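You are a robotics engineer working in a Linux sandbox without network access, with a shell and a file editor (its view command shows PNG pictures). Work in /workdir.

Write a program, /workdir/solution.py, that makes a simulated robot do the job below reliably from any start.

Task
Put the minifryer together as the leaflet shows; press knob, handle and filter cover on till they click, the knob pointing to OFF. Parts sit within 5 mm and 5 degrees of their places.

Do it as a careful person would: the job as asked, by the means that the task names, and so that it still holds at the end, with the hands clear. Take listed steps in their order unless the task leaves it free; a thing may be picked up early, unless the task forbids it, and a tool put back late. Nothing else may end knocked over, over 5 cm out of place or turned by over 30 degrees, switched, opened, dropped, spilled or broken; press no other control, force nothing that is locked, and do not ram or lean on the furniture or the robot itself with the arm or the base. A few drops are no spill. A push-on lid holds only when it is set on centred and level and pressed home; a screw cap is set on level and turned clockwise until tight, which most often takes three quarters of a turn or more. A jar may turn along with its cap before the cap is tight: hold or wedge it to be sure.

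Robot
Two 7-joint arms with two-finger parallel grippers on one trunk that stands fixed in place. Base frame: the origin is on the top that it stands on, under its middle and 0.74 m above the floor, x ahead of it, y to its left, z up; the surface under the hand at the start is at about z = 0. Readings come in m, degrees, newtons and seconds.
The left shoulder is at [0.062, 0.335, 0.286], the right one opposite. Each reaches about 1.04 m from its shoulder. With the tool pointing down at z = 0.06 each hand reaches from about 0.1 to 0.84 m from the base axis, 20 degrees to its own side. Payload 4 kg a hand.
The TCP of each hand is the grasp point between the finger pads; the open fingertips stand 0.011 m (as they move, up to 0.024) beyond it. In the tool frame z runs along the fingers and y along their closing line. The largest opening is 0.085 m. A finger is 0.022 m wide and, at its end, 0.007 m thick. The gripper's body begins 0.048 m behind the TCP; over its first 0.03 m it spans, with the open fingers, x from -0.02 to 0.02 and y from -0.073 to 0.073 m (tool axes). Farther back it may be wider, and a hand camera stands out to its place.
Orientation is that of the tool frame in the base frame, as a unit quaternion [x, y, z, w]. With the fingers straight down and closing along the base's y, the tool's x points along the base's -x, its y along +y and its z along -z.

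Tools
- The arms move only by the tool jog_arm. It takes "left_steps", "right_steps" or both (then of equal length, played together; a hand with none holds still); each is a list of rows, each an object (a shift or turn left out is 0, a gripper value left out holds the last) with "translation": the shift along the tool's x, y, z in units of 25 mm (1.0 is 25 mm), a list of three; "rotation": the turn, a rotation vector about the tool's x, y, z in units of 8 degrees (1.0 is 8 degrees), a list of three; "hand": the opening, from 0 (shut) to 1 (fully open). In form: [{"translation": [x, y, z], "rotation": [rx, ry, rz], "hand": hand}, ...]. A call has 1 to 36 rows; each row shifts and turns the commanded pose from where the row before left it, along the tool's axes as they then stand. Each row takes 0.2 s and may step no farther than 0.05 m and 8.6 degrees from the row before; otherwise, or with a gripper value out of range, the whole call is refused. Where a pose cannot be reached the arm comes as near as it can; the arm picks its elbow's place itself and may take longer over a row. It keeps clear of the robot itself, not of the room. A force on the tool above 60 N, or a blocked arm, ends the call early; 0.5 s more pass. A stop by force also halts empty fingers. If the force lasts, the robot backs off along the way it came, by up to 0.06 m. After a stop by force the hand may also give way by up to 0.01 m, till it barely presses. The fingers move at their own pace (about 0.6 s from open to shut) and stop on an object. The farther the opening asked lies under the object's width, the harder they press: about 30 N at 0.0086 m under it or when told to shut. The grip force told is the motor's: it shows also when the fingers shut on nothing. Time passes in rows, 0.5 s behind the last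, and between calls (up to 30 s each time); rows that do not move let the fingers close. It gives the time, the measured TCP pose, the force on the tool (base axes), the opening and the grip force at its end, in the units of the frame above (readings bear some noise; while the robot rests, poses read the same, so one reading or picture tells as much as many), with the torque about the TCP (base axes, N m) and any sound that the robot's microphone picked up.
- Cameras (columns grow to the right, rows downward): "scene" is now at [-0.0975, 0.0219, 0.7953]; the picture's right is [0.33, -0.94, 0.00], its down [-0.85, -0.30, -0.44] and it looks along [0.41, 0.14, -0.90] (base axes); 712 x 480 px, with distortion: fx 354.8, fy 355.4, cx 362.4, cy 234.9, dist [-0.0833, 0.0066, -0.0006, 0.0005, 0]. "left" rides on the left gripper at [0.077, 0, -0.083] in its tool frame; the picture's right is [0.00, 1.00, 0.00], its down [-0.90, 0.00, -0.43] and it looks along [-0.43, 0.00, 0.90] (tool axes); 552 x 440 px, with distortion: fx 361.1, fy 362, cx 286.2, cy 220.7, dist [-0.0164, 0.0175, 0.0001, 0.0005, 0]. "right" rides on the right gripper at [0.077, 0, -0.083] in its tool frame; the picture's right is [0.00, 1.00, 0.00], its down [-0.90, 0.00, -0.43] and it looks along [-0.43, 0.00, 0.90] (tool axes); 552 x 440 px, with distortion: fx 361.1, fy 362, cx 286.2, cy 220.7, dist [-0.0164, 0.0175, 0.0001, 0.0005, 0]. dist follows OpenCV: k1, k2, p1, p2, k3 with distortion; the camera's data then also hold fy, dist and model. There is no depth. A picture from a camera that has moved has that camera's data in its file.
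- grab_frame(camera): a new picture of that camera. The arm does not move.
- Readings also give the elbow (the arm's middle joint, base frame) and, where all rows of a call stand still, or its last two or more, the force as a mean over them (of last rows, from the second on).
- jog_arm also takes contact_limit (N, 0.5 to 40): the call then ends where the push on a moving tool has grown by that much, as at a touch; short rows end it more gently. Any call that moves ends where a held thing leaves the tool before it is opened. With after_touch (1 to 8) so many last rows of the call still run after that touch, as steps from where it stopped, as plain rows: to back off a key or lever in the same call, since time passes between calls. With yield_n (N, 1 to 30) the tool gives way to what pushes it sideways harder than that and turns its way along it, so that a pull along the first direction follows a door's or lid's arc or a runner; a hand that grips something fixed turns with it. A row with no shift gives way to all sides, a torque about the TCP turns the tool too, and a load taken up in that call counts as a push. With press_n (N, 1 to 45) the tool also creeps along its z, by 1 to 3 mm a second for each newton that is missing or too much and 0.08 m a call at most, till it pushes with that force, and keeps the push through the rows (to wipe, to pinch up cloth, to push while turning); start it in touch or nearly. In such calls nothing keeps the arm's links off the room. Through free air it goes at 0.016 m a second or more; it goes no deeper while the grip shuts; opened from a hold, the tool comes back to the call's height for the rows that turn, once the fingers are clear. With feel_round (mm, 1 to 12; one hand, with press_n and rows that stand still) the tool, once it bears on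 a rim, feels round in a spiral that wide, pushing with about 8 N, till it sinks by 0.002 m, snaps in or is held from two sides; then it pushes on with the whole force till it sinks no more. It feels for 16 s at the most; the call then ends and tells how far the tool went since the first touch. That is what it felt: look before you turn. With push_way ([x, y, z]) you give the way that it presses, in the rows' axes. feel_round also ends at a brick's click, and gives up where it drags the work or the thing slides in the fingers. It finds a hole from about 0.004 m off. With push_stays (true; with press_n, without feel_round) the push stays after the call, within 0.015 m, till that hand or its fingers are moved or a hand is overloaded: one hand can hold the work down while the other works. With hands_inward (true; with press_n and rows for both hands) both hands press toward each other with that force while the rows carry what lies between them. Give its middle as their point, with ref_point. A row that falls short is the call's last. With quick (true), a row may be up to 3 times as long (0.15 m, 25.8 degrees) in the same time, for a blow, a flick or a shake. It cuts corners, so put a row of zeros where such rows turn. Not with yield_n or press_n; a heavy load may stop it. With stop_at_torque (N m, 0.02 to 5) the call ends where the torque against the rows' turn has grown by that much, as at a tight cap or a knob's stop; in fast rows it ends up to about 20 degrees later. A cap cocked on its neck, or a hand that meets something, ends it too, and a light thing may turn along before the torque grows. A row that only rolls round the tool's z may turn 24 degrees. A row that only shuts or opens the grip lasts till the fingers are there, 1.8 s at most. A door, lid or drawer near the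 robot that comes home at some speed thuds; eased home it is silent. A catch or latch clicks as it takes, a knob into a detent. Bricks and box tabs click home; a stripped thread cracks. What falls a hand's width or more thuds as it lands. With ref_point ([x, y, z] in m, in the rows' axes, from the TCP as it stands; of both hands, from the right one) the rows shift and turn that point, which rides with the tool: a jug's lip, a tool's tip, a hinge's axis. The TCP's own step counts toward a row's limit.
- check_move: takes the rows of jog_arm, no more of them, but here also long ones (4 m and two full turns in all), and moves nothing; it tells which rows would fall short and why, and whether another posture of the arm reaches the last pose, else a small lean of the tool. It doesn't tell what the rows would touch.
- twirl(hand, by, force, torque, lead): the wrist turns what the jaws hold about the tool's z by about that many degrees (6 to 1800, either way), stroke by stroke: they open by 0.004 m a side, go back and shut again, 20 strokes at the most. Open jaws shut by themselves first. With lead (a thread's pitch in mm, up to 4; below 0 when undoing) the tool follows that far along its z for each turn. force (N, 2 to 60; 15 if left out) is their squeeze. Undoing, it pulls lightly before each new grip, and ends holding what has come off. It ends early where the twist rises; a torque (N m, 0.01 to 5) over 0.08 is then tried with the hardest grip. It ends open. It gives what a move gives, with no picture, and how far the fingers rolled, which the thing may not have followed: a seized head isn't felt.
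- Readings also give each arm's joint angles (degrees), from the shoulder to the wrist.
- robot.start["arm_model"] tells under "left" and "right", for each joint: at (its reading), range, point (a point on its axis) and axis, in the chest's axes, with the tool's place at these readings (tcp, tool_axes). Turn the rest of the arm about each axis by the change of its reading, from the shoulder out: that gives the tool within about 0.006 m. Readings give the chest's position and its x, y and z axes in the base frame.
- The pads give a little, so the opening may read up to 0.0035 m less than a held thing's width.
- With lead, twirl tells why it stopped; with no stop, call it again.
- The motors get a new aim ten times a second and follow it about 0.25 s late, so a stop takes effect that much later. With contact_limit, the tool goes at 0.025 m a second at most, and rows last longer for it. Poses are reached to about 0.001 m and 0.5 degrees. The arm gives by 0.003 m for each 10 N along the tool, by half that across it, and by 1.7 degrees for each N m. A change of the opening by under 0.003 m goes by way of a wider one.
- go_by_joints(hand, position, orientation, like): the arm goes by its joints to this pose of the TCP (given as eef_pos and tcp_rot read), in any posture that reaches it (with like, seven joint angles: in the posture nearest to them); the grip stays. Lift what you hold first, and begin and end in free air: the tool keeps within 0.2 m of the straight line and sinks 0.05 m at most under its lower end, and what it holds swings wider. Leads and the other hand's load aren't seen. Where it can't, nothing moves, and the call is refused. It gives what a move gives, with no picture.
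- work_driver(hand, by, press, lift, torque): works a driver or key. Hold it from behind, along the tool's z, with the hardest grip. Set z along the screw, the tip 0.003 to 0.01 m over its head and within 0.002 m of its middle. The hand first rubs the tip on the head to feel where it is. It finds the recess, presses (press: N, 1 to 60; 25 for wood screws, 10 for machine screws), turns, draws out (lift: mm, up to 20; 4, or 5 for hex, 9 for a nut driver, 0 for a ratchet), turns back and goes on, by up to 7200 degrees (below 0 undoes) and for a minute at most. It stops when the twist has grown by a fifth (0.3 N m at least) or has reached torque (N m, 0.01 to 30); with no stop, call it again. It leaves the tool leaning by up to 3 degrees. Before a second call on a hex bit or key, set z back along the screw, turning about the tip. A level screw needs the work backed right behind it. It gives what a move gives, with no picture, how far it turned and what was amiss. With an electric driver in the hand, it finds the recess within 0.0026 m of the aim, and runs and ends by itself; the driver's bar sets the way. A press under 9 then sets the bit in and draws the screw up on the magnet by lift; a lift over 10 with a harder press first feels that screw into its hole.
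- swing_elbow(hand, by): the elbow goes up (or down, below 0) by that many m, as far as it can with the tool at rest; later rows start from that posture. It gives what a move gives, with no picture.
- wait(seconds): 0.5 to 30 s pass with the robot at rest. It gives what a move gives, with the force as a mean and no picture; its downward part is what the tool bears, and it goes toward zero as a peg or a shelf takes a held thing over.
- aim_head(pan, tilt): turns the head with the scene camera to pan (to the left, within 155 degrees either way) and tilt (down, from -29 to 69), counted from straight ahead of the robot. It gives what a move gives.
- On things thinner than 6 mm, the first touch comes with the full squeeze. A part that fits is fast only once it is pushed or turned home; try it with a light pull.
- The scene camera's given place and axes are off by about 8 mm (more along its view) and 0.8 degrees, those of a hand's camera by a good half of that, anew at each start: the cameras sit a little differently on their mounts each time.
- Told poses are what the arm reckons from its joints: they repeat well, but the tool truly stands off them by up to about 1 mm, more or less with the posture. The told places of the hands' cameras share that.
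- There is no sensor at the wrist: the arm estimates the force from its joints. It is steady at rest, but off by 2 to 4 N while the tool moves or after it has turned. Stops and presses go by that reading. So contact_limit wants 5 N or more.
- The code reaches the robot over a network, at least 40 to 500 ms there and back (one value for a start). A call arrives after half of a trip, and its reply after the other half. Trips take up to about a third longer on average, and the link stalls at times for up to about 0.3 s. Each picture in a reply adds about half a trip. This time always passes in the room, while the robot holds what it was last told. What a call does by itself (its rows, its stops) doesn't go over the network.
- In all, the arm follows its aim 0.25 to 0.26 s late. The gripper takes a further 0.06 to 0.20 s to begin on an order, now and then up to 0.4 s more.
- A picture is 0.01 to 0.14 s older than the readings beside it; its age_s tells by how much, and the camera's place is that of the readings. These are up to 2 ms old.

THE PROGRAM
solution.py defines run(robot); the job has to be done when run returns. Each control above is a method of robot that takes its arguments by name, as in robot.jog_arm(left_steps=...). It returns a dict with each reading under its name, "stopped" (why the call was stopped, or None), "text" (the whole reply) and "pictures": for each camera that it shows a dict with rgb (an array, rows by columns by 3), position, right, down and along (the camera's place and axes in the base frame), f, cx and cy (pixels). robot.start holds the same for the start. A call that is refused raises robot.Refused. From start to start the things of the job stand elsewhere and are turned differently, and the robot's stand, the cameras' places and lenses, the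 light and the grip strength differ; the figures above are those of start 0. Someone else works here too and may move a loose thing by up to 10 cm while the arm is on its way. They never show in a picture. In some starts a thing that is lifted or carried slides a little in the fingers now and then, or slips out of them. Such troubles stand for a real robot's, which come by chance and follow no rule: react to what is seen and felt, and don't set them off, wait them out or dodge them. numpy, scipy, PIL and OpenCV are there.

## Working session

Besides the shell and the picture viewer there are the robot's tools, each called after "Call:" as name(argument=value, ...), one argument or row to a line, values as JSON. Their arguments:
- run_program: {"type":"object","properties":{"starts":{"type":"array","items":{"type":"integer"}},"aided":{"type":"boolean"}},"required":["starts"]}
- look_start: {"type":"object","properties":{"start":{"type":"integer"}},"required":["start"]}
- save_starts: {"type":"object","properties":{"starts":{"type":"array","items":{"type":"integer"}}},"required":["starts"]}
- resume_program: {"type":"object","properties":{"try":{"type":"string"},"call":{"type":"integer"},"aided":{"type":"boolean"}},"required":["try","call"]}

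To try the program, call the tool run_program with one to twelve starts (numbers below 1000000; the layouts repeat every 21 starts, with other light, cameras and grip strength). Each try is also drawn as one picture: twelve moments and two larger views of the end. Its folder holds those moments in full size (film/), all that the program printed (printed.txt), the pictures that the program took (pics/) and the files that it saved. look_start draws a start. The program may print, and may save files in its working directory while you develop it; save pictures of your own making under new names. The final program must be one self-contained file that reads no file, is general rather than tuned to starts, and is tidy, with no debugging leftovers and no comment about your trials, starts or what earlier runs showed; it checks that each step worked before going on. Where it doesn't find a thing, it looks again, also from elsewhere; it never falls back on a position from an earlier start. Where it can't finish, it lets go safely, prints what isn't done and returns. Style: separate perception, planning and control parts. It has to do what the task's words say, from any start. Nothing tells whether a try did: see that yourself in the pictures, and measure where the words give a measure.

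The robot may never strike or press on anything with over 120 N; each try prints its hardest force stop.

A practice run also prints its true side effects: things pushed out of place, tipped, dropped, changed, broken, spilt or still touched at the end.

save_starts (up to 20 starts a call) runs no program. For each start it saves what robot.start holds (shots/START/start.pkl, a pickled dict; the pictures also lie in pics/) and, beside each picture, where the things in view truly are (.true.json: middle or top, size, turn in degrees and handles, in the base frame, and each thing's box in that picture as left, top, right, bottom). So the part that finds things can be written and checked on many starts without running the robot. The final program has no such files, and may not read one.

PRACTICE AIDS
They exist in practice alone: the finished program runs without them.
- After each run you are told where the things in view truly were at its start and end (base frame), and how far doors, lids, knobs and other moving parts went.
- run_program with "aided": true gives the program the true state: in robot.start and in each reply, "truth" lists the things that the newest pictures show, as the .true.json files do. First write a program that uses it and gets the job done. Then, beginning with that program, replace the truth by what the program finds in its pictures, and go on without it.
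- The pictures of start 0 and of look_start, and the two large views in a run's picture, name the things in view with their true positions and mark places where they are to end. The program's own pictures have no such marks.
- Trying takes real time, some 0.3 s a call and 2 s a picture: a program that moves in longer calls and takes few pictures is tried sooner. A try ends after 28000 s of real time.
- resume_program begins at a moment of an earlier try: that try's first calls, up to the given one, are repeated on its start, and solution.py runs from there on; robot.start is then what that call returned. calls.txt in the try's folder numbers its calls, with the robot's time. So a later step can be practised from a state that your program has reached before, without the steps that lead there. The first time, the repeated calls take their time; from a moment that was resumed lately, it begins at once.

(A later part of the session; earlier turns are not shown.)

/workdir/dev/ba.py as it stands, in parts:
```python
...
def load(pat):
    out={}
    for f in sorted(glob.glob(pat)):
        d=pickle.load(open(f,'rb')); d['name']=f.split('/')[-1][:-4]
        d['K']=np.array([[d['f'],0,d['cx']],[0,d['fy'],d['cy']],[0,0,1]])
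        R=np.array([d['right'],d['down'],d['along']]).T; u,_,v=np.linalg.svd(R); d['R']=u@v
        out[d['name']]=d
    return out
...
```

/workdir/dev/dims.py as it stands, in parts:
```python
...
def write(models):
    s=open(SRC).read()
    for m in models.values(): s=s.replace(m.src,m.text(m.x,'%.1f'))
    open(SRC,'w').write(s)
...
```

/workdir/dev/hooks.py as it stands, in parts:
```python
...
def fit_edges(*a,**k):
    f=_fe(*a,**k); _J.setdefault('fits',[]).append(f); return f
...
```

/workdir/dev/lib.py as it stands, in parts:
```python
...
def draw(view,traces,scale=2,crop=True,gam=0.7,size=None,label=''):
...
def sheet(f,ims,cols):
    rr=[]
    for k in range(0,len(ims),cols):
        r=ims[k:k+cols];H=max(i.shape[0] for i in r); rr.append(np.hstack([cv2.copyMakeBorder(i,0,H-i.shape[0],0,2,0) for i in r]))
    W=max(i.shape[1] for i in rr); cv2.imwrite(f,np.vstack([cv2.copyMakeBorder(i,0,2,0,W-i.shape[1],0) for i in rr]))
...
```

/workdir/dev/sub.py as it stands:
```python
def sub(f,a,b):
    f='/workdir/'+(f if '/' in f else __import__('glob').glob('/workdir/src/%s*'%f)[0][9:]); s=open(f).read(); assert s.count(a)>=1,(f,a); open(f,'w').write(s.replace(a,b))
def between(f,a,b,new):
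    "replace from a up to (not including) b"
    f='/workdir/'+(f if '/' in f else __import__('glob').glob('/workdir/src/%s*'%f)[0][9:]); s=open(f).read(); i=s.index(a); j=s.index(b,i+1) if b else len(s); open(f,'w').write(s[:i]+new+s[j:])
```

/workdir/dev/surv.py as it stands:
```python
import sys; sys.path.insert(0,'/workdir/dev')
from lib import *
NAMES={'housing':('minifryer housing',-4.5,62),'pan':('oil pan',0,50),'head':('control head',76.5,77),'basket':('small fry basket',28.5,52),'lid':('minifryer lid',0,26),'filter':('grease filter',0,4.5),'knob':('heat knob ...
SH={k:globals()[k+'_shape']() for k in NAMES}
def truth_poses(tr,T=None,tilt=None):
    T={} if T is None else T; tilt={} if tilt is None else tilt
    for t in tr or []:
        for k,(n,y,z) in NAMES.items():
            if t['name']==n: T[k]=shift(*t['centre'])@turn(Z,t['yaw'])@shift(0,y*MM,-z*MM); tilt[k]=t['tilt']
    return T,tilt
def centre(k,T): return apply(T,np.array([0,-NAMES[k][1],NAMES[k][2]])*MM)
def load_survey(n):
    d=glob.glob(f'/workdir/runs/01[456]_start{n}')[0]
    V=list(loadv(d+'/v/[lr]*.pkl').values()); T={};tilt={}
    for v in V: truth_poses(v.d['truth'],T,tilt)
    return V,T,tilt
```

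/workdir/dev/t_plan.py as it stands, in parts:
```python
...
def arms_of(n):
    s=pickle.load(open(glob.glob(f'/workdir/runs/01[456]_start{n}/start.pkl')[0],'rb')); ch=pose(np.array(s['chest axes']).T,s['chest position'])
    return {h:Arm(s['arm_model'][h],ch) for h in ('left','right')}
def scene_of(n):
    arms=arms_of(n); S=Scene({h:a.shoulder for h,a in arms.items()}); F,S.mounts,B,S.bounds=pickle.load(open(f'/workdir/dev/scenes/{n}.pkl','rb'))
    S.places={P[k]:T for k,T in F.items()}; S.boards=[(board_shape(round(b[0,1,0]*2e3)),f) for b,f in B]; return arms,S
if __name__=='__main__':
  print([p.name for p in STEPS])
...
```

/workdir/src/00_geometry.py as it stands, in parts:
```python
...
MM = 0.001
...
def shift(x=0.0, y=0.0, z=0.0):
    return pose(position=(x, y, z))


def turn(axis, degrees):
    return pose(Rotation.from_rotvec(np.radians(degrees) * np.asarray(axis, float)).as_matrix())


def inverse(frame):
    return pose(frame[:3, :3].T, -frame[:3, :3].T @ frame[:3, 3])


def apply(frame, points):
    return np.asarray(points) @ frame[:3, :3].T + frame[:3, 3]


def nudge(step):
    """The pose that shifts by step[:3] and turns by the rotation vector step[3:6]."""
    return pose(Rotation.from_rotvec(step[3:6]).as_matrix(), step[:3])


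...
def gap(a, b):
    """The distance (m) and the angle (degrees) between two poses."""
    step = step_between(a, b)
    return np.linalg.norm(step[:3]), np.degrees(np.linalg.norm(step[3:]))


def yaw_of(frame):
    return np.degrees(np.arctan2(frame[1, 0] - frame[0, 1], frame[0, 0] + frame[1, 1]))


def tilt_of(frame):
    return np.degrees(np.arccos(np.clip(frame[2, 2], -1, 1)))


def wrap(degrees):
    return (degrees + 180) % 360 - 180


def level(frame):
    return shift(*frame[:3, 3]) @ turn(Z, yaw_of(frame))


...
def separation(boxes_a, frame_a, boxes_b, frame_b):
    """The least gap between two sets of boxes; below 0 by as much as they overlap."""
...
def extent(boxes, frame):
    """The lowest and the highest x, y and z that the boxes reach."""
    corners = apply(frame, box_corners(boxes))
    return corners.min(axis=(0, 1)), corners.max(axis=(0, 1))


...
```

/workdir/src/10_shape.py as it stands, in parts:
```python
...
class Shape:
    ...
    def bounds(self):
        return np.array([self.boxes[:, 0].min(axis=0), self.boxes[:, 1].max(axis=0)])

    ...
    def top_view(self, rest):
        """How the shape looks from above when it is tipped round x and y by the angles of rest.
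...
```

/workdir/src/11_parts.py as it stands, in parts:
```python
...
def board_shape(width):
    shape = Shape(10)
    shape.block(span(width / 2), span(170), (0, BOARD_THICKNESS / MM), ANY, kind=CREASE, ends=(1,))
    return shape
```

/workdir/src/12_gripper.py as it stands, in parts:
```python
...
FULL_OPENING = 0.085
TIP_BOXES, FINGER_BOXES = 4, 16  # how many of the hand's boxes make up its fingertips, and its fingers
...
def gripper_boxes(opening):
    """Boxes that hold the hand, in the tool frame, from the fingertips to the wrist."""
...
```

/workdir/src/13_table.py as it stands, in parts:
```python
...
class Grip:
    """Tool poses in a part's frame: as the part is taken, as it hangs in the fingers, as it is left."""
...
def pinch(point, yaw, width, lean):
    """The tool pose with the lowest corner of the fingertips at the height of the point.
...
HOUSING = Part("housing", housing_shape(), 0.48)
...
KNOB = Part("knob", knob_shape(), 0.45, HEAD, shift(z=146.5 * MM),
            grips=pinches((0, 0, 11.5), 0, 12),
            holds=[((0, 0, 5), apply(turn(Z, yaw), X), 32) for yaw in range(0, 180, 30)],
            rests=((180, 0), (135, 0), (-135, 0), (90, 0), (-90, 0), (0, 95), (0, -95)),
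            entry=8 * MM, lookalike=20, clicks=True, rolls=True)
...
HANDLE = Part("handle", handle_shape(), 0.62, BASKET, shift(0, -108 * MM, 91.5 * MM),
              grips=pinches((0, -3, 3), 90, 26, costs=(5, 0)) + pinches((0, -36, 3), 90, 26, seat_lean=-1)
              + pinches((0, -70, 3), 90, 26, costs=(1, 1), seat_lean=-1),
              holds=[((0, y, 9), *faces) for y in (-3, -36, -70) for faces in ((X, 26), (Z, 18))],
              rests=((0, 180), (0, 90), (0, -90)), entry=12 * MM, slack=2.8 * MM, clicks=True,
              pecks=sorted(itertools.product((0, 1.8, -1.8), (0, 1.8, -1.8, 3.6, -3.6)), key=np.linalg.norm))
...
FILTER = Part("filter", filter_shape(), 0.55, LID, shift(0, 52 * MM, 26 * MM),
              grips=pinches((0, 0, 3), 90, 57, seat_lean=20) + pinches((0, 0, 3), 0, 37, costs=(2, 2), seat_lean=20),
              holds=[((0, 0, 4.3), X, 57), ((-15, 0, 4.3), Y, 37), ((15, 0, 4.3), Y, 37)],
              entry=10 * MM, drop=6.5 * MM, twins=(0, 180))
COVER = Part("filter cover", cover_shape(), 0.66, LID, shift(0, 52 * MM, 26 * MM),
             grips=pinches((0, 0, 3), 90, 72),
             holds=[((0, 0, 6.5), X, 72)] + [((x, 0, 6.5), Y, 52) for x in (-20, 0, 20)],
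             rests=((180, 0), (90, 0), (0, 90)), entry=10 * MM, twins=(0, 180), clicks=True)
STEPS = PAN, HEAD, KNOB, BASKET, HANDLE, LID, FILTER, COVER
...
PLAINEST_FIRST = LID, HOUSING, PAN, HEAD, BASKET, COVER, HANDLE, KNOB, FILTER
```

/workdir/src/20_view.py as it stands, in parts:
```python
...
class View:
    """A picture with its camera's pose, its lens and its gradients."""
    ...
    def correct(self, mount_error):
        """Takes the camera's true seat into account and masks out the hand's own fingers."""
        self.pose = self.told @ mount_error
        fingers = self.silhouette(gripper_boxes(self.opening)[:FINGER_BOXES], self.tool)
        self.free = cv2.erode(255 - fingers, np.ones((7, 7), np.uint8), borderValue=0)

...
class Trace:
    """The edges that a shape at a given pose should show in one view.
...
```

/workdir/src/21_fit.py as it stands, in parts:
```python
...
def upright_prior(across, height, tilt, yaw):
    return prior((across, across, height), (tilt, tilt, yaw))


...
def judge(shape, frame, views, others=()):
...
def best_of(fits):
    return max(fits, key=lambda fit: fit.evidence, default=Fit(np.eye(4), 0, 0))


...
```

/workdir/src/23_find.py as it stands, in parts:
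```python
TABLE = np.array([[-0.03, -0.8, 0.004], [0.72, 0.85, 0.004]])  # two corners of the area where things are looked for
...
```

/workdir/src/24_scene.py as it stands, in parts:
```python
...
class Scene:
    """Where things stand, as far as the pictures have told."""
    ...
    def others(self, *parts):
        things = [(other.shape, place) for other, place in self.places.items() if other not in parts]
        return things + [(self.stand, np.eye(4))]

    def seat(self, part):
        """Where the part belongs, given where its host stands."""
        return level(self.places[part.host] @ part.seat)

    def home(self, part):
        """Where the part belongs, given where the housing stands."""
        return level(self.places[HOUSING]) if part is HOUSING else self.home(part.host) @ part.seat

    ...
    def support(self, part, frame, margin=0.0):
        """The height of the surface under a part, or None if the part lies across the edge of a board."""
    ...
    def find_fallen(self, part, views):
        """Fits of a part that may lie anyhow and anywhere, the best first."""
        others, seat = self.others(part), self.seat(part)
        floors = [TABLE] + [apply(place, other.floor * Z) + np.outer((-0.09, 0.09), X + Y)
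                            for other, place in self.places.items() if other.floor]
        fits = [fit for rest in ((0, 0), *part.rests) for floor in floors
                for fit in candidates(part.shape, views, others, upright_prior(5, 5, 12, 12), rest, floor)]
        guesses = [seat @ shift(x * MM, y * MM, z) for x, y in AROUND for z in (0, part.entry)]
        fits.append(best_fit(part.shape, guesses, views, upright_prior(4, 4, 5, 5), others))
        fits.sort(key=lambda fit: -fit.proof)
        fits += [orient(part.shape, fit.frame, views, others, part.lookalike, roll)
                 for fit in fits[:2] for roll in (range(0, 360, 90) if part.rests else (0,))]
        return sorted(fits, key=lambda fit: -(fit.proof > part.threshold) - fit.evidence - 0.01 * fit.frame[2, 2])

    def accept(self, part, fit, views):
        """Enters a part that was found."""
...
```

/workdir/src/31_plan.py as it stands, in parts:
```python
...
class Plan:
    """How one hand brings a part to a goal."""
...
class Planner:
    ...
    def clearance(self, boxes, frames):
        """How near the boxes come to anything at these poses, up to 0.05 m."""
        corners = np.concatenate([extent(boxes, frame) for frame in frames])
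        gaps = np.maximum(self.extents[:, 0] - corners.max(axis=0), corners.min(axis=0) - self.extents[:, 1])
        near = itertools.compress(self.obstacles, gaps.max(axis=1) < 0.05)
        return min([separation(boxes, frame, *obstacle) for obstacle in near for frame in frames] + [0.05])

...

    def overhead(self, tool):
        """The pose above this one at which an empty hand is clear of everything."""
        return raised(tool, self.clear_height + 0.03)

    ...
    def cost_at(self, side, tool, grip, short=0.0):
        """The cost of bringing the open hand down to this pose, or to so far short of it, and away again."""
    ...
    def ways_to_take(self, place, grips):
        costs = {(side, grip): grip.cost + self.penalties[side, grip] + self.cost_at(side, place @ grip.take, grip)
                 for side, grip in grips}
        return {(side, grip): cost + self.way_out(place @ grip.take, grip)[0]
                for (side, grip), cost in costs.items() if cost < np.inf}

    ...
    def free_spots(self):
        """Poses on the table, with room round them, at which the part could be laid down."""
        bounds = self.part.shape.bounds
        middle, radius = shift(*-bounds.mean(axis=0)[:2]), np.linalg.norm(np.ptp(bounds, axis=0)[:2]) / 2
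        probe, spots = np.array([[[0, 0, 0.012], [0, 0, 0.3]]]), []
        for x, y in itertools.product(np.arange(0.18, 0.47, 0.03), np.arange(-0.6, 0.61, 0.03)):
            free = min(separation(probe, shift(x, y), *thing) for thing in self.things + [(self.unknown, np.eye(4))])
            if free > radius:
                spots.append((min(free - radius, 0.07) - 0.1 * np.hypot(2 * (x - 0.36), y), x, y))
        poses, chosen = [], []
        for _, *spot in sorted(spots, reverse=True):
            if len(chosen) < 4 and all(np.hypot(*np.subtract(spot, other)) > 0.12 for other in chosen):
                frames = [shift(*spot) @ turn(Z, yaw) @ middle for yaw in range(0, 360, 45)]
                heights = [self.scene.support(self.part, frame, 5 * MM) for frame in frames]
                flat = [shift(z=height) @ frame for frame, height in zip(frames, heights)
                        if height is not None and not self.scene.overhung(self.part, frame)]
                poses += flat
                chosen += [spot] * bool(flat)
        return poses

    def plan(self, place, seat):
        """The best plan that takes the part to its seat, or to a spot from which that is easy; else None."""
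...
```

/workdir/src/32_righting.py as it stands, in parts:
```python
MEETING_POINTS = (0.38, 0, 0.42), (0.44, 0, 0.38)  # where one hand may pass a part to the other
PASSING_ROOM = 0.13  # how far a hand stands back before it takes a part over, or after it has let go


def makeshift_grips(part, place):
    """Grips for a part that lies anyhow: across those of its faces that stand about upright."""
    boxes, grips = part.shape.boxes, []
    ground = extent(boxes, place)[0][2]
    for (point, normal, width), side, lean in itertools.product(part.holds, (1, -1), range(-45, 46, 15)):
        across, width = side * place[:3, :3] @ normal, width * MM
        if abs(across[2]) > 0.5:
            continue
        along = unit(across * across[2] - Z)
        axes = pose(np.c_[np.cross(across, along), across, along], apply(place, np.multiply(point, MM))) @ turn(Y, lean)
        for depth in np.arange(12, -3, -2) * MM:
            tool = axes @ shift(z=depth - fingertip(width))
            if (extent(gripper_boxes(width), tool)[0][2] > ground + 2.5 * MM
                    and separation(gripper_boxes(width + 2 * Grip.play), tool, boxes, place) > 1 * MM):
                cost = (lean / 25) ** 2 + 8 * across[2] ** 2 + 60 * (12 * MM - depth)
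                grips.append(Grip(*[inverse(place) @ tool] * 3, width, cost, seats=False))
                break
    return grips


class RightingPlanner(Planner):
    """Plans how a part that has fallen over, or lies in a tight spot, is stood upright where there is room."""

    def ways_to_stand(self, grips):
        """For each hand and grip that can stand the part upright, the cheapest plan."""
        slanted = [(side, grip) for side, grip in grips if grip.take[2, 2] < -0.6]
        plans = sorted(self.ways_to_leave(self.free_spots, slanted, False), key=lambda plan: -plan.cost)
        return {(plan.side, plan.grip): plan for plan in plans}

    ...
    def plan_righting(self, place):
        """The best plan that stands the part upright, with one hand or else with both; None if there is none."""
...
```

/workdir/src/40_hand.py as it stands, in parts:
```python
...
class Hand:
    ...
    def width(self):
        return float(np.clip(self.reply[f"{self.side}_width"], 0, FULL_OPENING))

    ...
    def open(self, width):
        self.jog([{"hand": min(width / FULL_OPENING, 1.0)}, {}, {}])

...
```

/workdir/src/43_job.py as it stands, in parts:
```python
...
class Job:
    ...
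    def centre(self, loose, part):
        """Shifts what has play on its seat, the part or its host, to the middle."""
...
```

```bash
cd /workdir/dev; sed -n 12,40p lib.py; cat > st.py <<'EOF'
from t_plan import *
import json
def pic(run,n):
    f=glob.glob(f'/workdir/runs/{run}/pics/{n:03d}_*.png')[0]
    d=json.load(open(f[:-4]+'.json')); d['rgb']=cv2.imread(f)[:,:,::-1]
    v=View(d,f.split('_')[-1][:-4],FULL_OPENING); v.name=str(n); return v
def state(start,path='/workdir/dev/resume.state'):
    arms=arms_of(42+start%21); S=Scene({h:a.shoulder for h,a in arms.items()}); d=pickle.load(open(path,'rb')); Q={p.name:p for p in PLAINEST_FIRST}
    S.places={Q[k]:T for k,T in d['places'].items()}; S.mounts=d['mounts']; S.fryer=[Q[k] for k in d['fryer']]; S.bounds=d['bounds']
    S.boards=[(board_shape(round(b[0,1,0]*2e3)),f) for b,f in d['boards']]; return arms,S
EOF
cat > tmp.py <<'EOF'
from st import *
arms,S=state(129); V=[pic('033_start129',n) for n in (313,316,319)]
for v in V: v.correct(nudge(S.mounts[v.hand]))
T=shift(.37,.348,.016)@turn(Z,-107)@shift(0,36.5*MM,-9*MM)
o=S.others(HANDLE)
f=fit_edges(HANDLE.shape,T,V,upright_prior(3,3,5,10),o); print(f.score,f.cover,centre('handle',f.frame),tilt_of(f.frame))
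g=judge(HANDLE.shape,S.places[HANDLE],V,o); print(g.score)
rows=[np.hstack([draw(v,[Trace(v,HANDLE.shape,F,o)],size=400) for v in V]) for F in (f.frame,g.frame)]
cv2.imwrite('/tmp/s.png',np.vstack(rows))
EOF
python tmp.py
```

```text
    im=(255*(view.rgb[:,:,::-1]/255)**gam).astype('u1')
    px=np.concatenate([t.pixels for t in traces]) if traces else np.zeros((0,2))
    lo=np.array([0,0]);hi=np.array(im.shape[1::-1])
    if crop and len(px): lo=np.maximum(px.min(0)-15,0).astype(int);hi=np.minimum(px.max(0)+15,hi).astype(int)
    if size: scale=size/max(hi-lo)
    im=cv2.resize(im[lo[1]:hi[1],lo[0]:hi[0]],None,fx=scale,fy=scale,interpolation=cv2.INTER_CUBIC)
    for t in traces:
        if not len(t.index): continue
        o,w=match(*t.search(3),np.zeros(len(t.index)),0.8)
        for p,k in zip(t.pixels,w):
            cv2.circle(im,tuple(np.round(((p-lo+.5)*scale-.5)*8).astype(int).tolist()),8,(0,255,0) if k>.5 else (255,0,255),-1,cv2.LINE_AA,3)
    if view.hand: im=im[::-1,::-1].copy()
    cv2.putText(im,label or getattr(view,'name',''),(2,11),0,.4,(0,255,255))
    return im
def sheet(f,ims,cols):
    rr=[]
    for k in range(0,len(ims),cols):
        r=ims[k:k+cols];H=max(i.shape[0] for i in r); rr.append(np.hstack([cv2.copyMakeBorder(i,0,H-i.shape[0],0,2,0) for i in r]))
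    W=max(i.shape[1] for i in rr); cv2.imwrite(f,np.vstack([cv2.copyMakeBorder(i,0,2,0,W-i.shape[1],0) for i in rr]))
def ortho(view,T,ax,c,u,v,s=3,gam=0.6,g=10):
    U,W=np.meshgrid(np.arange(u[0],u[1],1/s),np.arange(v[1],v[0],-1/s))
    P=np.zeros(U.shape+(3,)); a,b=[i for i in range(3) if i!=ax]; P[...,a]=U;P[...,b]=W;P[...,ax]=c
    im=cv2.remap((255*(view.rgb[:,:,::-1]/255)**gam).astype('u1'),view.project(apply(T,P*MM))[0].astype('f4'),None,cv2.INTER_CUBIC)
    ov=im.copy()
    for k in range(-300,300,g):
        cv2.line(ov,(int((k-u[0])*s),0),(int((k-u[0])*s),9999),(0,255,0),1); cv2.line(ov,(0,int((v[1]-k)*s)),(9999,int((v[1]-k)*s)),(0,255,0),1)
    im=cv2.addWeighted(im,.75,ov,.25,0)
    for k in range(-300,300,2*g):
        cv2.putText(im,str(k),(int((k-u[0])*s)+1,10),0,.35,(0,0,255)); cv2.putText(im,str(k),(0,int((v[1]-k)*s)-1),0,.35,(0,0,255))
0.46094936347302445 2.8867924528301887 [0.3680854  0.34966692 0.01167727] 6.390491618569967
0.6056776588367496Traceback (most recent call last):
  File "/workdir/dev/tmp.py", line 9, in <module>
    cv2.imwrite('/tmp/s.png',np.vstack(rows))
                             ~~~~~~~~~^^^^^^
    return _nx.concatenate(arrs, 0, dtype=dtype, casting=casting)
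           ~~~~~~~~~~~~~~~^^^^^^^^^^^^^^^^^^^^^^^^^^^^^^^^^^^^^^^
ValueError: all the input array dimensions except for the concatenation axis must match exactly, but along dimension 1, the array at index 0 has size 988 and the array at index 1 has size 989
```

View /tmp/s.png

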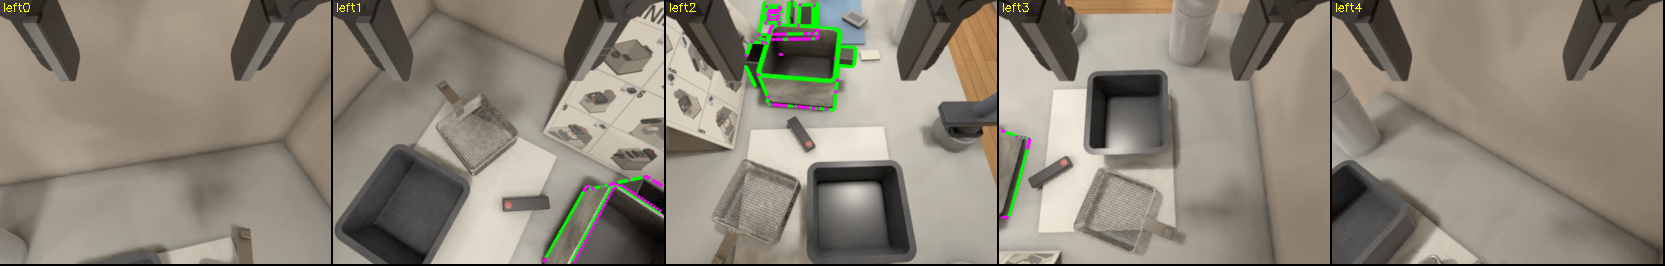

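```bash
cd /workdir/dev; rm -f /tmp/s.png; cat > tmp.py <<'EOF'
from st import *
arms,S=state(129); V=[pic('033_start129',n) for n in (313,316,319)]
for v in V: v.correct(nudge(S.mounts[v.hand]))
o=S.others(HANDLE); F=[]
for roll in range(-60,61,15):
    T=shift(.37,.348,.016)@turn(Z,-107)@turn(Y,roll)@shift(0,36.5*MM,-9*MM)
    f=fit_edges(HANDLE.shape,T,V,upright_prior(3,3,8,10),o); print(roll,round(f.score,2),centre('handle',f.frame).round(4),round(tilt_of(f.frame))); F.append(f)
f=best_of(F)
g=judge(HANDLE.shape,S.places[HANDLE],V,o); print(g.score)
sheet('/tmp/s.png',[draw(v,[Trace(v,HANDLE.shape,F,o)],size=330) for F in (f.frame,g.frame) for v in V],6)
EOF
python tmp.py
```

```text
-60 0.74 [0.3694 0.3477 0.0169] 48
-45 0.74 [0.3693 0.3477 0.0168] 47
-30 0.74 [0.3693 0.3477 0.0167] 47
-15 0.73 [0.3691 0.3475 0.016 ] 43
0 0.46 [0.3681 0.3497 0.0118] 7
15 0.45 [0.3674 0.349  0.0095] 7
30 0.45 [0.3663 0.3482 0.0061] 22
45 0.44 [0.3663 0.3482 0.0064] 30
60 0.45 [0.3666 0.348  0.0077] 45
0.6056776588367496
```

View /tmp/s.png

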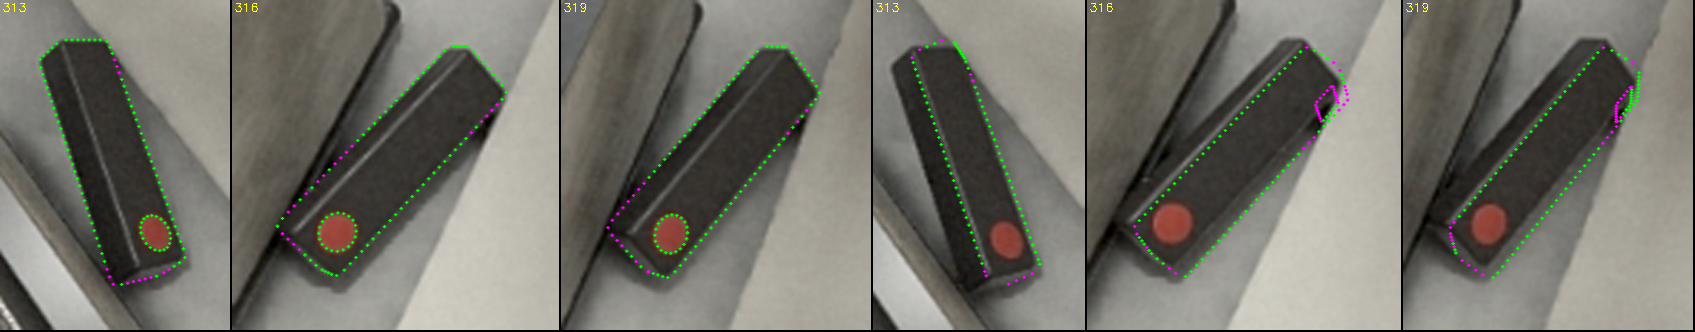

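```bash
cd /workdir; rm -f /tmp/s.png; python - <<'EOF'
import cv2, numpy as np, glob
fs=sorted(glob.glob('runs/033_start119/pics/*.png'))[-40:]
ims=[]
for f in fs:
    i=cv2.resize((255*(cv2.imread(f)/255)**0.7).astype('u1'),None,fx=.4,fy=.4,interpolation=cv2.INTER_AREA)
    cv2.putText(i,f.split('/')[-1][:5],(2,11),0,.4,(0,255,255)); ims.append(i)
cv2.imwrite('/tmp/s.png',np.vstack([np.hstack(ims[k:k+8]) for k in range(0,40,8)]))
EOF
```

```text
(no output)
```

View /tmp/s.png

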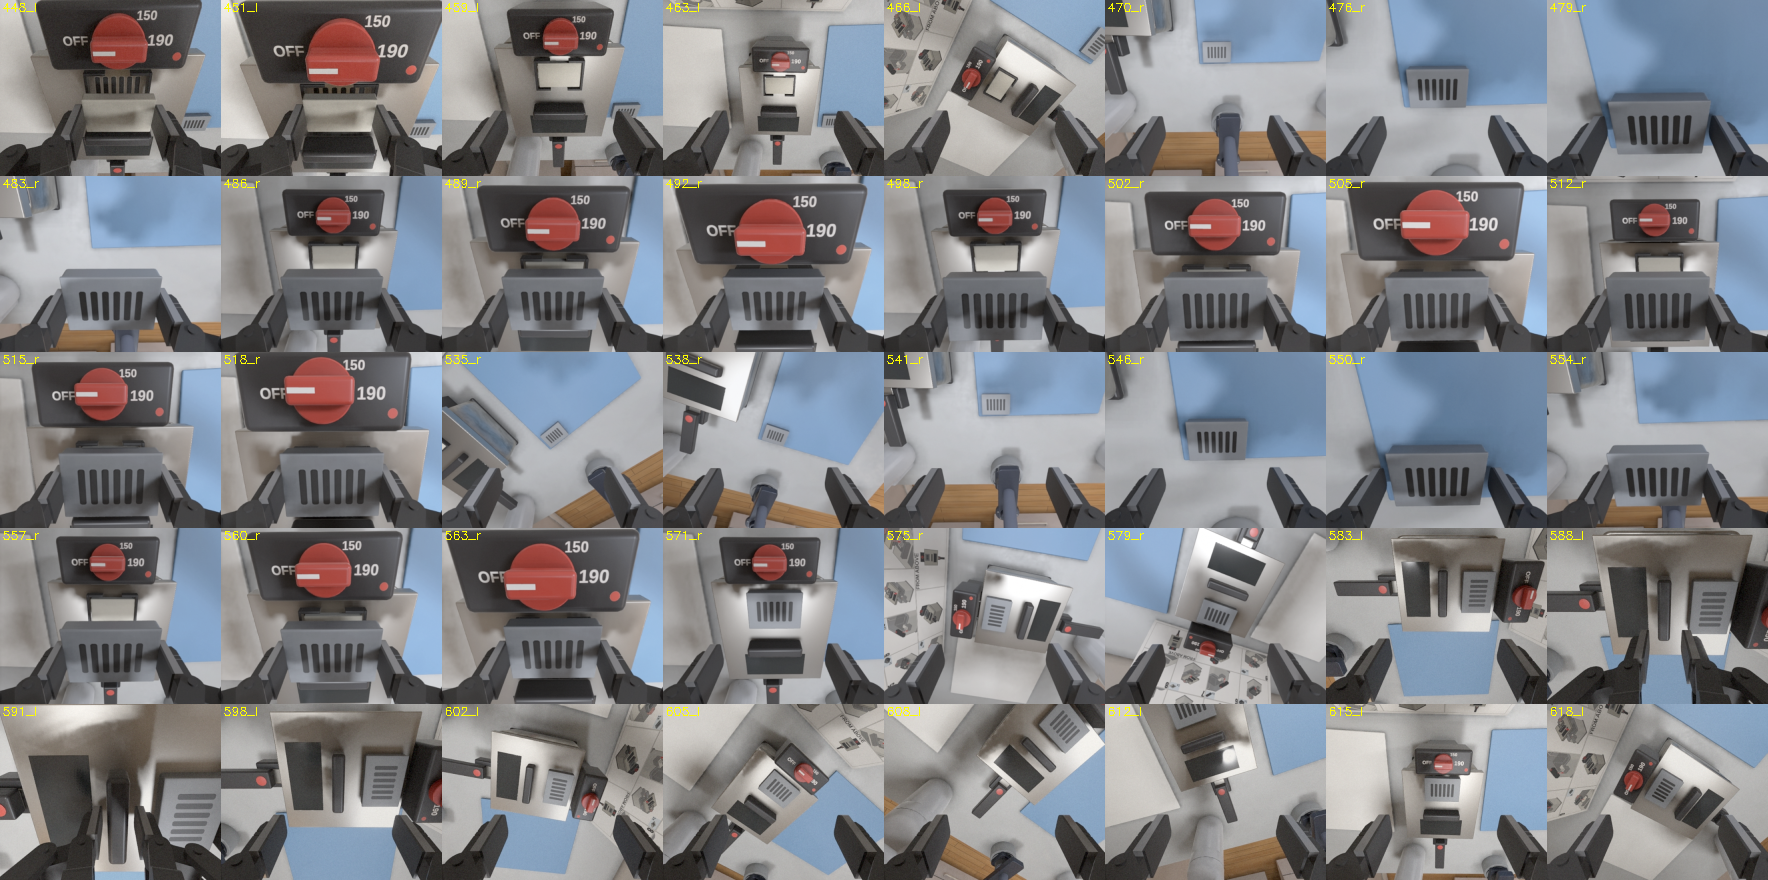

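```bash
cd /workdir/dev; cp -r ../src src_033; cat > tmp.py <<'EOF'
from sub import *
sub('24','for roll in (range(0, 360, 90) if part.rests else (0,))]','for roll in (range(0, 360, 45) if part.rests else (0,))]')
sub('32','''class RightingPlanner(Planner):''','''def touches(part, place):
    """Ways to set the shut fingertips on top of a part that lies anyhow, as grips of no width."""
    low, high = extent(part.shape.boxes, place)
    top = np.r_[(low + high)[:2] / 2, high[2]] / MM
    return [Grip(*[inverse(place) @ pinch(top, yaw, 0, lean)] * 3, 0, (lean / 25) ** 2, play=0, seats=False)
            for yaw in range(0, 360, 30) for lean in range(-45, 46, 15)]


class RightingPlanner(Planner):''')
s=open('/workdir/src/32_righting.py').read().rstrip('\n')
s+='''

    def drag_goals(self, place):
        """The places to which the part can slide with nothing in its way, with their costs; the roomiest first."""
        boxes, goals = self.part.shape.boxes, []
        least = min(self.clearance(boxes, [place]), 0) - 2 * MM
        for heading in range(0, 360, 15):
            way = (self.scene.home(HOUSING) @ turn(Z, heading))[:3, 0]
            for distance in np.arange(0.015, 0.2, 0.015):
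                goal = shift(*distance * way) @ place
                on_table = np.all((TABLE[0] + 0.15 < goal[:3, 3])[:2] & (goal[:3, 3] < TABLE[1] - 0.15)[:2])
                if not on_table or self.clearance(boxes, [goal]) < least:
                    break
                above = shift(z=0.04) @ goal
                room = min(separation(boxes, above, *thing) for thing in self.things + [(self.unknown, np.eye(4))])
                goals.append((10 * distance - 100 * min(room, 0.07), goal))
        return sorted(goals, key=lambda goal: goal[0])

    def plan_drag(self, place):
        """The best plan that drags the part from where no grip fits to where there is more room; else None."""
        starts = self.ways_to_take(place, itertools.product(self.arms, touches(self.part, place)))
        for _, goal in self.drag_goals(place) if starts else ():
            for side, grip in sorted(starts, key=starts.get):
                if all(self.cost_at(side, at @ grip.take, grip) < np.inf for at in np.linspace(goal, place, 4)):
                    return Plan(side, grip, goal, starts[side, grip], False)
        return None


'''
open('/workdir/src/32_righting.py','w').write(s)
EOF
tail -c 200 ../src/32_righting.py | cat -A | tail -4; python tmp.py
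cat > t_drag.py <<'EOF'
from st import *
arms,S=state(129); V=[pic('033_start129',n) for n in (313,316,319)]
for v in V: v.correct(nudge(S.mounts[v.hand]))
S.places.pop(HANDLE); t0=time.time(); F=S.find_fallen(HANDLE,V); print([(round(f.score,2),round(tilt_of(f.frame))) for f in F[:4]],time.time()-t0); S.accept(HANDLE,F[0],V)
T=S.places[HANDLE]; pl=RightingPlanner(arms,HANDLE,S,defaultdict(float)); t0=time.time()
print(pl.plan_righting(T),time.time()-t0); r=pl.plan_drag(T); print(r and (r.side,r.cost,180-tilt_of(T@r.grip.take),(r.goal-T)[:3,3]),time.time()-t0)
for c,g in pl.drag_goals(T)[:40:3]: print(round(c,1),(g-T)[:2,3].round(3))
EOF
python t_drag.py
```

```text
                best = replace(plan, cost=plan.cost + cost)$
        return best$
$
$
[(0.74, 46), (0.74, 46), (0.61, 93), (0.61, 93)] 9.30868673324585
None 2.992713689804077
('left', np.float64(2.1278459980062445), np.float64(30.00000000000003), array([-0.16499891, -0.00059881,  0.        ])) 4.268187522888184
-3.2 [-0.165 -0.001]
-1.6 [-0.18  -0.001]
-0.9 [-0.013  0.007]
-0.8 [0.029 0.008]
-0.6 [0.014 0.004]
-0.2 [-0.015 -0.   ]
-0.0 [0.03 0.  ]
0.1 [-0.045 -0.   ]
0.2 [ 0.015 -0.004]
0.3 [-0.105 -0.   ]
1.1 [0.12 0.  ]
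3.5 [0.165 0.001]
```

```bash
cd /workdir/dev; cat > t_tight.py <<'EOF'
from t_plan import *
seed=int(sys.argv[1]); rng=np.random.default_rng(seed); t00=time.time()
only=sys.argv[3].split(',') if len(sys.argv)>3 else None
while time.time()-t00<float(sys.argv[2]):
    n=int(rng.integers(42,63)); arms,S=scene_of(n); p=[KNOB,HANDLE,HANDLE,FILTER,COVER][rng.integers(5)]
    for q in STEPS[:STEPS.index(p)]: S.places[q]=S.seat(q); S.fryer.append(q)
    where='in' if rng.random()<.4 else 'by'
    if only and p.name.split()[-1]+where not in only: continue
    pl=RightingPlanner(arms,p,S,defaultdict(float)); rests=((0,0),)*len(p.rests[:4] or [0])+tuple(p.rests); rest=rests[rng.integers(len(rests))]
    for _ in range(3000):
        xy=rng.uniform(-.07,.07,2) if where=='in' else rng.uniform(-.17,.17,2)
        if where=='by' and max(abs(xy))<.09: continue
        z={KNOB:.024,HANDLE:.0375}.get(p,.1405) if where=='in' else 0
        T=level(S.places[HOUSING])@shift(*xy,z)@turn(Z,rng.uniform(0,360))@p.shape.top_view(rest)[0]
        if where=='by': T=shift(z=S.support(p,T) if S.support(p,T) is not None else .008)@T
        if pl.clearance(p.shape.boxes,[T])>0 and T[0,3]<.56: break
    else: continue
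    line='%d %s %s %s (%.0f %.0f) yaw %.0f:'%(n,p.name,where,str(rest).replace(' ',''),*(xy*1e3),wrap(yaw_of(T)-yaw_of(S.places[HOUSING])))
    for k in range(4):
        S.places[p]=T; pl=RightingPlanner(arms,p,S,defaultdict(float))
        if (tilt_of(T)<30 and pl.plan(T,S.seat(p))) or pl.plan_righting(T): line+=' GRIP'; break
        r=pl.plan_drag(T)
        if not r: line+=' NODRAG(%d,%d)'%(len(pl.ways_to_take(T,itertools.product(arms,touches(p,T)))),len(pl.drag_goals(T))); break
        line+=' drag%.0f'%(1e3*gap(T,r.goal)[0]); T=r.goal
    print(line,flush=True)
EOF
export OMP_NUM_THREADS=1 OPENBLAS_NUM_THREADS=1; python t_tight.py 1 480 > /tmp/t1.txt & python t_tight.py 2 480 > /tmp/t2.txt; wait; cat /tmp/t1.txt /tmp/t2.txt | awk '{k=$2; w=$3; if($3=="cover"){k="cover";w=$4}; r="fail"; if($NF=="GRIP"){r=($0~/drag/)?"drag":"grip"}; c[k" "w" "r]++} END{for(k in c) print k,c[k]}' | sort; cat /tmp/t1.txt /tmp/t2.txt | grep -v "GRIP" | sort -k2,3 | head -50
```

```text
cover by drag 2
cover by grip 10
cover in grip 9
filter by drag 1
filter by fail 1
filter by grip 3
filter in grip 8
handle by drag 5
handle by fail 2
handle by grip 8
handle in drag 3
handle in fail 5
handle in grip 4
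knob by drag 2
knob in drag 2
knob in fail 4
46 filter by (0,0) (70 131) yaw -88: NODRAG(5,0)
46 handle by (0,0) (-73 152) yaw -14: NODRAG(0,0)
51 handle by (0,0) (111 -31) yaw -162: drag15 drag15 drag15 drag15
48 handle in (0,180) (34 -8) yaw -84: drag15 drag15 drag15 drag15
52 handle in (0,180) (-11 31) yaw 95: drag15 drag15 drag15 drag15
55 handle in (0,0) (-11 -33) yaw -96: drag15 drag15 drag15 drag15
59 handle in (0,0) (-13 -2) yaw 170: drag15 drag15 drag15 drag15
59 handle in (0,0) (2 13) yaw -50: drag15 drag15 drag15 drag15
49 knob in (-90,0) (5 -48) yaw 99: drag30 drag15 drag15 drag15
52 knob in (-135,0) (0 -5) yaw 175: drag15 drag15 drag15 drag15
53 knob in (0,0) (3 -25) yaw -0: drag15 drag15 drag15 drag15
59 knob in (90,0) (2 45) yaw -109: drag15 drag15 drag15 drag15
```

```bash
cd /workdir/dev; cat slips.py | head -20; for d in ../runs/0{19,2?,30,32}_*; do f=$d/log.txt; [ -f $f ] || continue; awk -v d=$(basename $d) '/SETBACK.*left the tool/{s=1} s&&/accept/{sub(/.*accept /,""); sub(/ False.*err/," err"); print d, $0; s=0}' $f; done | awk '{print $1,$2,$NF}' | paste - - - -
```

```text
import glob,re,pickle,sys,numpy as np
N={'pan':'oil pan','control head':'control head','basket':'small fry basket','lid':'minifryer lid','filter':'grease filter','knob':'heat knob','handle':'basket handle','filter cover':'filter cover'}
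for d in sorted(sum((glob.glob('/workdir/runs/'+g) for g in sys.argv[1:]),[])):
    try: L=open(d+'/log.txt').read().splitlines()
    except OSError: continue
    part=None;n=0
    for l in L:
        m=re.search(r'PLAN (.*?) (left|right|RIGHTING|None)',l)
        if m: part=m[1]
        m=re.search(r' v(\d+) ',l)
        if m: n=int(m[1]); held='held' in l or 'fryer' in l
        m=re.search(r"\{'hand': 0\} z (\S+)",l)
        if m: z0=float(m[1])
        if 'STOP' in l and 'held thing left' in l and part:
            z=float(re.search(r' z (\S+)',l)[1])
            def tr(ns):
                for k in ns:
                    try: T=pickle.load(open(d+'/v/%03d.pkl'%k,'rb'))['truth']
                    except OSError: return
                    for t in T or []:
026_start85 filter 9.6/10)	026_start86 knob 3.1/0)	026_start86 basket 0.0/0)	026_start86 basket 0.1/0)
026_start87 pan 4.0/4)	026_start87 knob 0.0/0)	026_start88 filter 0.7/0)	026_start89 basket 0.6/0)
026_start93 handle 7.4/7)	026_start93 handle 0.3/0)	026_start93 handle 0.6/0)	026_start93 filter 7.4/9)
026_start94 knob 102.6/130)	027_start94 control 0.1/0)	029_start107 basket 1.0/0)	029_start97 pan 3.6/4)
030_start118 pan 0.0/0)	032_start104 basket 0.6/0)	032_start104 lid 0.0/0)	032_start104 filter 8.5/9)
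032_start105 pan 0.1/0)			
```

```bash
cd /workdir/dev; python slips.py '01[89]*' '02*' '03[02]*' | cut -c1-150
```

```text
018_start64 handle carry h 212 moved 45 mm z 15 tilt 8
019_start68 pan lift h 182 moved 23 mm z 58 tilt 5
019_start68 knob carry h 205 moved 151 mm z 11 tilt 180
019_start70 pan lift h 134 moved 94 mm z 55 tilt 3
019_start70 pan lift h 221 moved 122 mm z 50 tilt 0
019_start71 filter cover carry h 215 moved 208 mm z 15 tilt 0
020_start70 pan lift h 121 moved 1 mm z 58 tilt 1
021_start71 pan lift h 189 moved 98 mm z 58 tilt 0
021_start71 pan carry h 40 moved 445 mm z 57 tilt 6
021_start75 pan carry h 39 moved 434 mm z 58 tilt 0
021_start76 pan lift h 127 moved 40 mm z 55 tilt 3
021_start77 pan lift h 188 moved 104 mm z 58 tilt 0
022_start86 knob carry h 351 moved 372 mm z 16 tilt 157
022_start86 filter cover lift h 246 moved 51 mm z 7 tilt 0
022_start89 filter lift h 177 moved 0 mm z 13 tilt 0
026_start85 filter lift h 89 moved 4 mm z 10 tilt 10
026_start86 knob lift h 62 moved 1 mm z 19 tilt 0
026_start86 basket lift h 176 moved 4 mm z 60 tilt 0
026_start86 basket lift h 155 moved 70 mm z 60 tilt 0
026_start87 pan lift h 74 moved 5 mm z 57 tilt 4
026_start87 knob lift h 93 moved 1 mm z 19 tilt 0
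026_start88 filter cover lift h 149 moved 1 mm z 15 tilt 0
026_start89 basket lift h 103 moved 45 mm z 60 tilt 0
026_start93 handle lift h 60 moved 1 mm z 15 tilt 7
026_start93 handle lift h 176 moved 78 mm z 17 tilt 0
026_start93 handle lift h 65 moved 6 mm z 17 tilt 0
026_start93 filter carry h 214 moved 97 mm z 10 tilt 9
026_start94 knob carry h 205 moved 444 mm z -728 tilt 130
027_start94 control head lift h 92 moved 1 mm z 85 tilt 0
029_start107 basket carry h 212 moved 149 mm z 60 tilt 0
029_start97 pan lift h 183 moved 139 mm z 56 tilt 4
030_start118 pan carry h 165 moved 531 mm z 50 tilt 0
032_start104 basket carry h 212 moved 71 mm z 60 tilt 0
032_start104 lid lift h 156 moved 1 mm z 34 tilt 0
032_start104 filter lift h 68 moved 2 mm z 10 tilt 9
032_start105 pan lift h 175 moved 18 mm z 58 tilt 0
```

```bash
cd /workdir/dev; cat > tmp.py <<'EOF'
from sub import *
between('32','    def drag_goals','    def plan_drag','''    def drag_goals(self, place):
        """The places to which the part can slide with nothing in its way, the roomiest first."""
        boxes, middle, goals = self.part.shape.boxes, self.part.shape.bounds.mean(axis=0), []
        least = min(self.clearance(boxes, [place]), 0) - 2 * MM
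        for heading in range(0, 360, 15):
            way = (self.scene.home(HOUSING) @ turn(Z, heading))[:3, 0]
            for distance in np.arange(0.01, 0.2, 0.01):
                goal = shift(*distance * way) @ place
                point = apply(goal, middle)
                if self.clearance(boxes, [goal]) < least or (point[0] < NEAR_EDGE and way[0] < 0):
                    break
                goals.append((0.1 * distance - min(self.room_over(point + 0.04 * Z), 0.1), goal))
        return [goal for _, goal in sorted(goals, key=lambda goal: goal[0])]

''')
sub('32','for _, goal in self.drag_goals(place) if starts else ():','for goal in self.drag_goals(place) if starts else ():')
sub('32','''

def makeshift_grips''','''NEAR_EDGE = 0.12  # no part is dragged nearer to the robot's side of the table


def makeshift_grips''')
sub('32','or after it has let goNEAR_EDGE','or after it has let go\nNEAR_EDGE') if 'let goNEAR' in open('/workdir/src/32_righting.py').read() else None
sub('31','''        probe, spots = np.array([[[0, 0, 0.012], [0, 0, 0.3]]]), []
''','''        spots = []
''')
sub('31','''            free = min(separation(probe, shift(x, y), *thing) for thing in self.things + [(self.unknown, np.eye(4))])
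''','''            free = self.room_over((x, y, 0.012))
''')
sub('31','''    def overhead(self, tool):''','''    def room_over(self, point):
        """How far an upright line over the point is from anything."""
        line = np.array([[point, point + 0.29 * Z]])
        return min(separation(line, np.eye(4), *thing) for thing in self.things + [(self.unknown, np.eye(4))])

    def overhead(self, tool):''')
EOF
python tmp.py; head -8 ../src/32_righting.py
cat > tally.sh <<'EOF'
cat /tmp/t1.txt /tmp/t2.txt | awk '{k=$2; w=$3; if($3=="cover"){k="cover";w=$4}; r="fail"; if($NF=="GRIP"){r=($0~/drag/)?"drag":"grip"}; c[k" "w" "r]++} END{for(k in c) print k,c[k]}' | sort | paste -sd';'; cat /tmp/t1.txt /tmp/t2.txt | grep -v "GRIP" | sort -k2,3 | head -40
EOF
export OMP_NUM_THREADS=1 OPENBLAS_NUM_THREADS=1; python t_tight.py 1 480 > /tmp/t1.txt & python t_tight.py 2 480 > /tmp/t2.txt; wait; sh tally.sh
```

```text
MEETING_POINTS = (0.38, 0, 0.42), (0.44, 0, 0.38)  # where one hand may pass a part to the other
PASSING_ROOM = 0.13  # how far a hand stands back before it takes a part over, or after it has let go
NEAR_EDGE = 0.12  # no part is dragged nearer to the robot's side of the table


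def makeshift_grips(part, place):
    """Grips for a part that lies anyhow: across those of its faces that stand about upright."""
    boxes, grips = part.shape.boxes, []
cover by drag 2;cover by grip 9;cover in grip 9;filter by drag 1;filter by grip 3;filter in grip 8;handle by drag 4;handle by fail 3;handle by grip 7;handle in drag 6;handle in fail 3;handle in grip 4;knob by drag 3;knob in drag 2;knob in fail 4
43 handle by (0,0) (-132 4) yaw 22: drag50 drag20 drag20 drag40
46 handle by (0,0) (-73 152) yaw -14: NODRAG(0,16)
51 handle by (0,0) (111 -31) yaw -162: drag10 drag10 drag10 drag10
52 handle in (0,180) (-11 31) yaw 95: drag30 drag10 drag10 drag10
55 handle in (0,0) (-11 -33) yaw -96: drag20 drag10 drag10 drag10
60 handle in (0,-90) (6 42) yaw 85: drag40 drag10 drag10 drag10
49 knob in (-90,0) (5 -48) yaw 99: drag20 drag10 drag10 drag10
51 knob in (0,0) (-1 3) yaw 172: drag10 drag10 drag10 drag10
52 knob in (-135,0) (0 -5) yaw 175: drag10 drag10 drag10 drag10
59 knob in (90,0) (2 45) yaw -109: drag10 drag10 drag10 drag10
```

```bash
cd /workdir/dev; cat > tmp.py <<'EOF'
from sub import *
sub('32','''        for goal in self.drag_goals(place) if starts else ():
''','''        goals, grips = self.drag_goals(place) if starts else [], makeshift_grips(self.part, place)
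        handy = (goal for goal in goals
                 if any(self.cost_at(side, goal @ grip.take, grip) < 6 for side in self.arms for grip in grips))
        for goal in itertools.chain(handy, goals):
''')
EOF
python tmp.py; cat > t_case.py <<'EOF'
from t_plan import *
def case(n,p,where,rest,xy,yaw):
    arms,S=scene_of(n)
    for q in STEPS[:STEPS.index(p)]: S.places[q]=S.seat(q); S.fryer.append(q)
    z={KNOB:.024,HANDLE:.0375}.get(p,.1405) if where=='in' else 0
    T=level(S.places[HOUSING])@shift(*np.array(xy)*MM,z); R=p.shape.top_view(rest)[0]
    T=min((T@turn(Z,a)@R for a in range(360)),key=lambda F:abs(wrap(yaw_of(F)-yaw_of(S.places[HOUSING])-yaw)))
    if where=='by': T=shift(z=S.support(p,T) if S.support(p,T) is not None else .008)@T
    S.places[p]=T; return arms,S,T
CASES=[(43,HANDLE,'by',(0,0),(-132,4),22),(51,HANDLE,'by',(0,0),(111,-31),-162),(55,HANDLE,'in',(0,0),(-11,-33),-96),(60,HANDLE,'in',(0,-90),(6,42),85),
 (49,KNOB,'in',(-90,0),(5,-48),99),(51,KNOB,'in',(0,0),(-1,3),172),(52,KNOB,'in',(-135,0),(0,-5),175),(59,KNOB,'in',(90,0),(2,45),-109)]
if __name__=='__main__':
  for c in [CASES[int(i)] for i in sys.argv[1:]]:
    arms,S,T=case(*c); p=c[1]; line='%d %s %s'%(c[0],p.name,T[:3,3].round(3)); t0=time.time()
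    for k in range(3):
        S.places[p]=T; pl=RightingPlanner(arms,p,S,defaultdict(float))
        if (tilt_of(T)<30 and pl.plan(T,S.seat(p))) or pl.plan_righting(T): line+=' GRIP'; break
        G=makeshift_grips(p,T)+(p.grips if tilt_of(T)<30 else [])
        cl=[(min(pl.clearance(gripper_boxes(w)[:TIP_BOXES],[T@g.take]) for w in (g.width,g.width+.012)),pl.clearance(gripper_boxes(g.width+.012)[TIP_BOXES:],[T@g.take])) for g in G]
        line+=' [takes %d best tips/body %s]'%(len(pl.ways_to_take(T,itertools.product(arms,G))),(np.array(max(cl,key=min))*1e3).round(1) if cl else None)
        r=pl.plan_drag(T)
        if not r: line+=' NODRAG'; break
        line+=' drag%.0f'%(1e3*gap(T,r.goal)[0]); T=r.goal
    print(line,'%.0fs'%(time.time()-t0),flush=True)
EOF
export OMP_NUM_THREADS=1 OPENBLAS_NUM_THREADS=1; python t_case.py 0 1 2 3 > /tmp/t1.txt & python t_case.py 4 5 6 7 > /tmp/t2.txt; wait; cat /tmp/t1.txt /tmp/t2.txt
```

```text
43 handle [0.401 0.168 0.   ] [takes 0 best tips/body [-1.5  0.7]] drag170 GRIP 19s
51 handle [0.322 0.116 0.008] [takes 0 best tips/body [-7.1 -4.4]] drag30 GRIP 40s
55 handle [0.318 0.21  0.038] [takes 0 best tips/body [  2.  -13.5]] drag20 [takes 0 best tips/body [ 3.5 -1.1]] drag10 [takes 0 best tips/body [3.5 1.1]] drag10 130s
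60 handle [0.45  0.235 0.05 ] [takes 0 best tips/body [ -6.6 -15. ]] drag50 GRIP 16s
49 knob [0.34  0.107 0.036] [takes 0 best tips/body [ -4.6 -25.3]] drag20 [takes 0 best tips/body [ -6.4 -12.7]] drag10 [takes 0 best tips/body [-8.1 -6.1]] drag10 53s
51 knob [0.384 0.242 0.024] [takes 0 best tips/body [ 4.1 -0.3]] drag10 [takes 0 best tips/body [ 0.4 -2. ]] drag10 [takes 0 best tips/body [ 0.4 -1.9]] drag10 64s
52 knob [ 0.382 -0.164  0.044] [takes 0 best tips/body [-6.5  3.3]] drag10 [takes 0 best tips/body [-5.7 -1.7]] drag10 [takes 0 best tips/body [-5.7 -1.7]] drag10 67s
59 knob [0.387 0.22  0.036] [takes 0 best tips/body [ -7.1 -20.4]] drag10 [takes 0 best tips/body [ -8.4 -27.4]] drag10 [takes 0 best tips/body [ -6.2 -20. ]] drag10 35s
```

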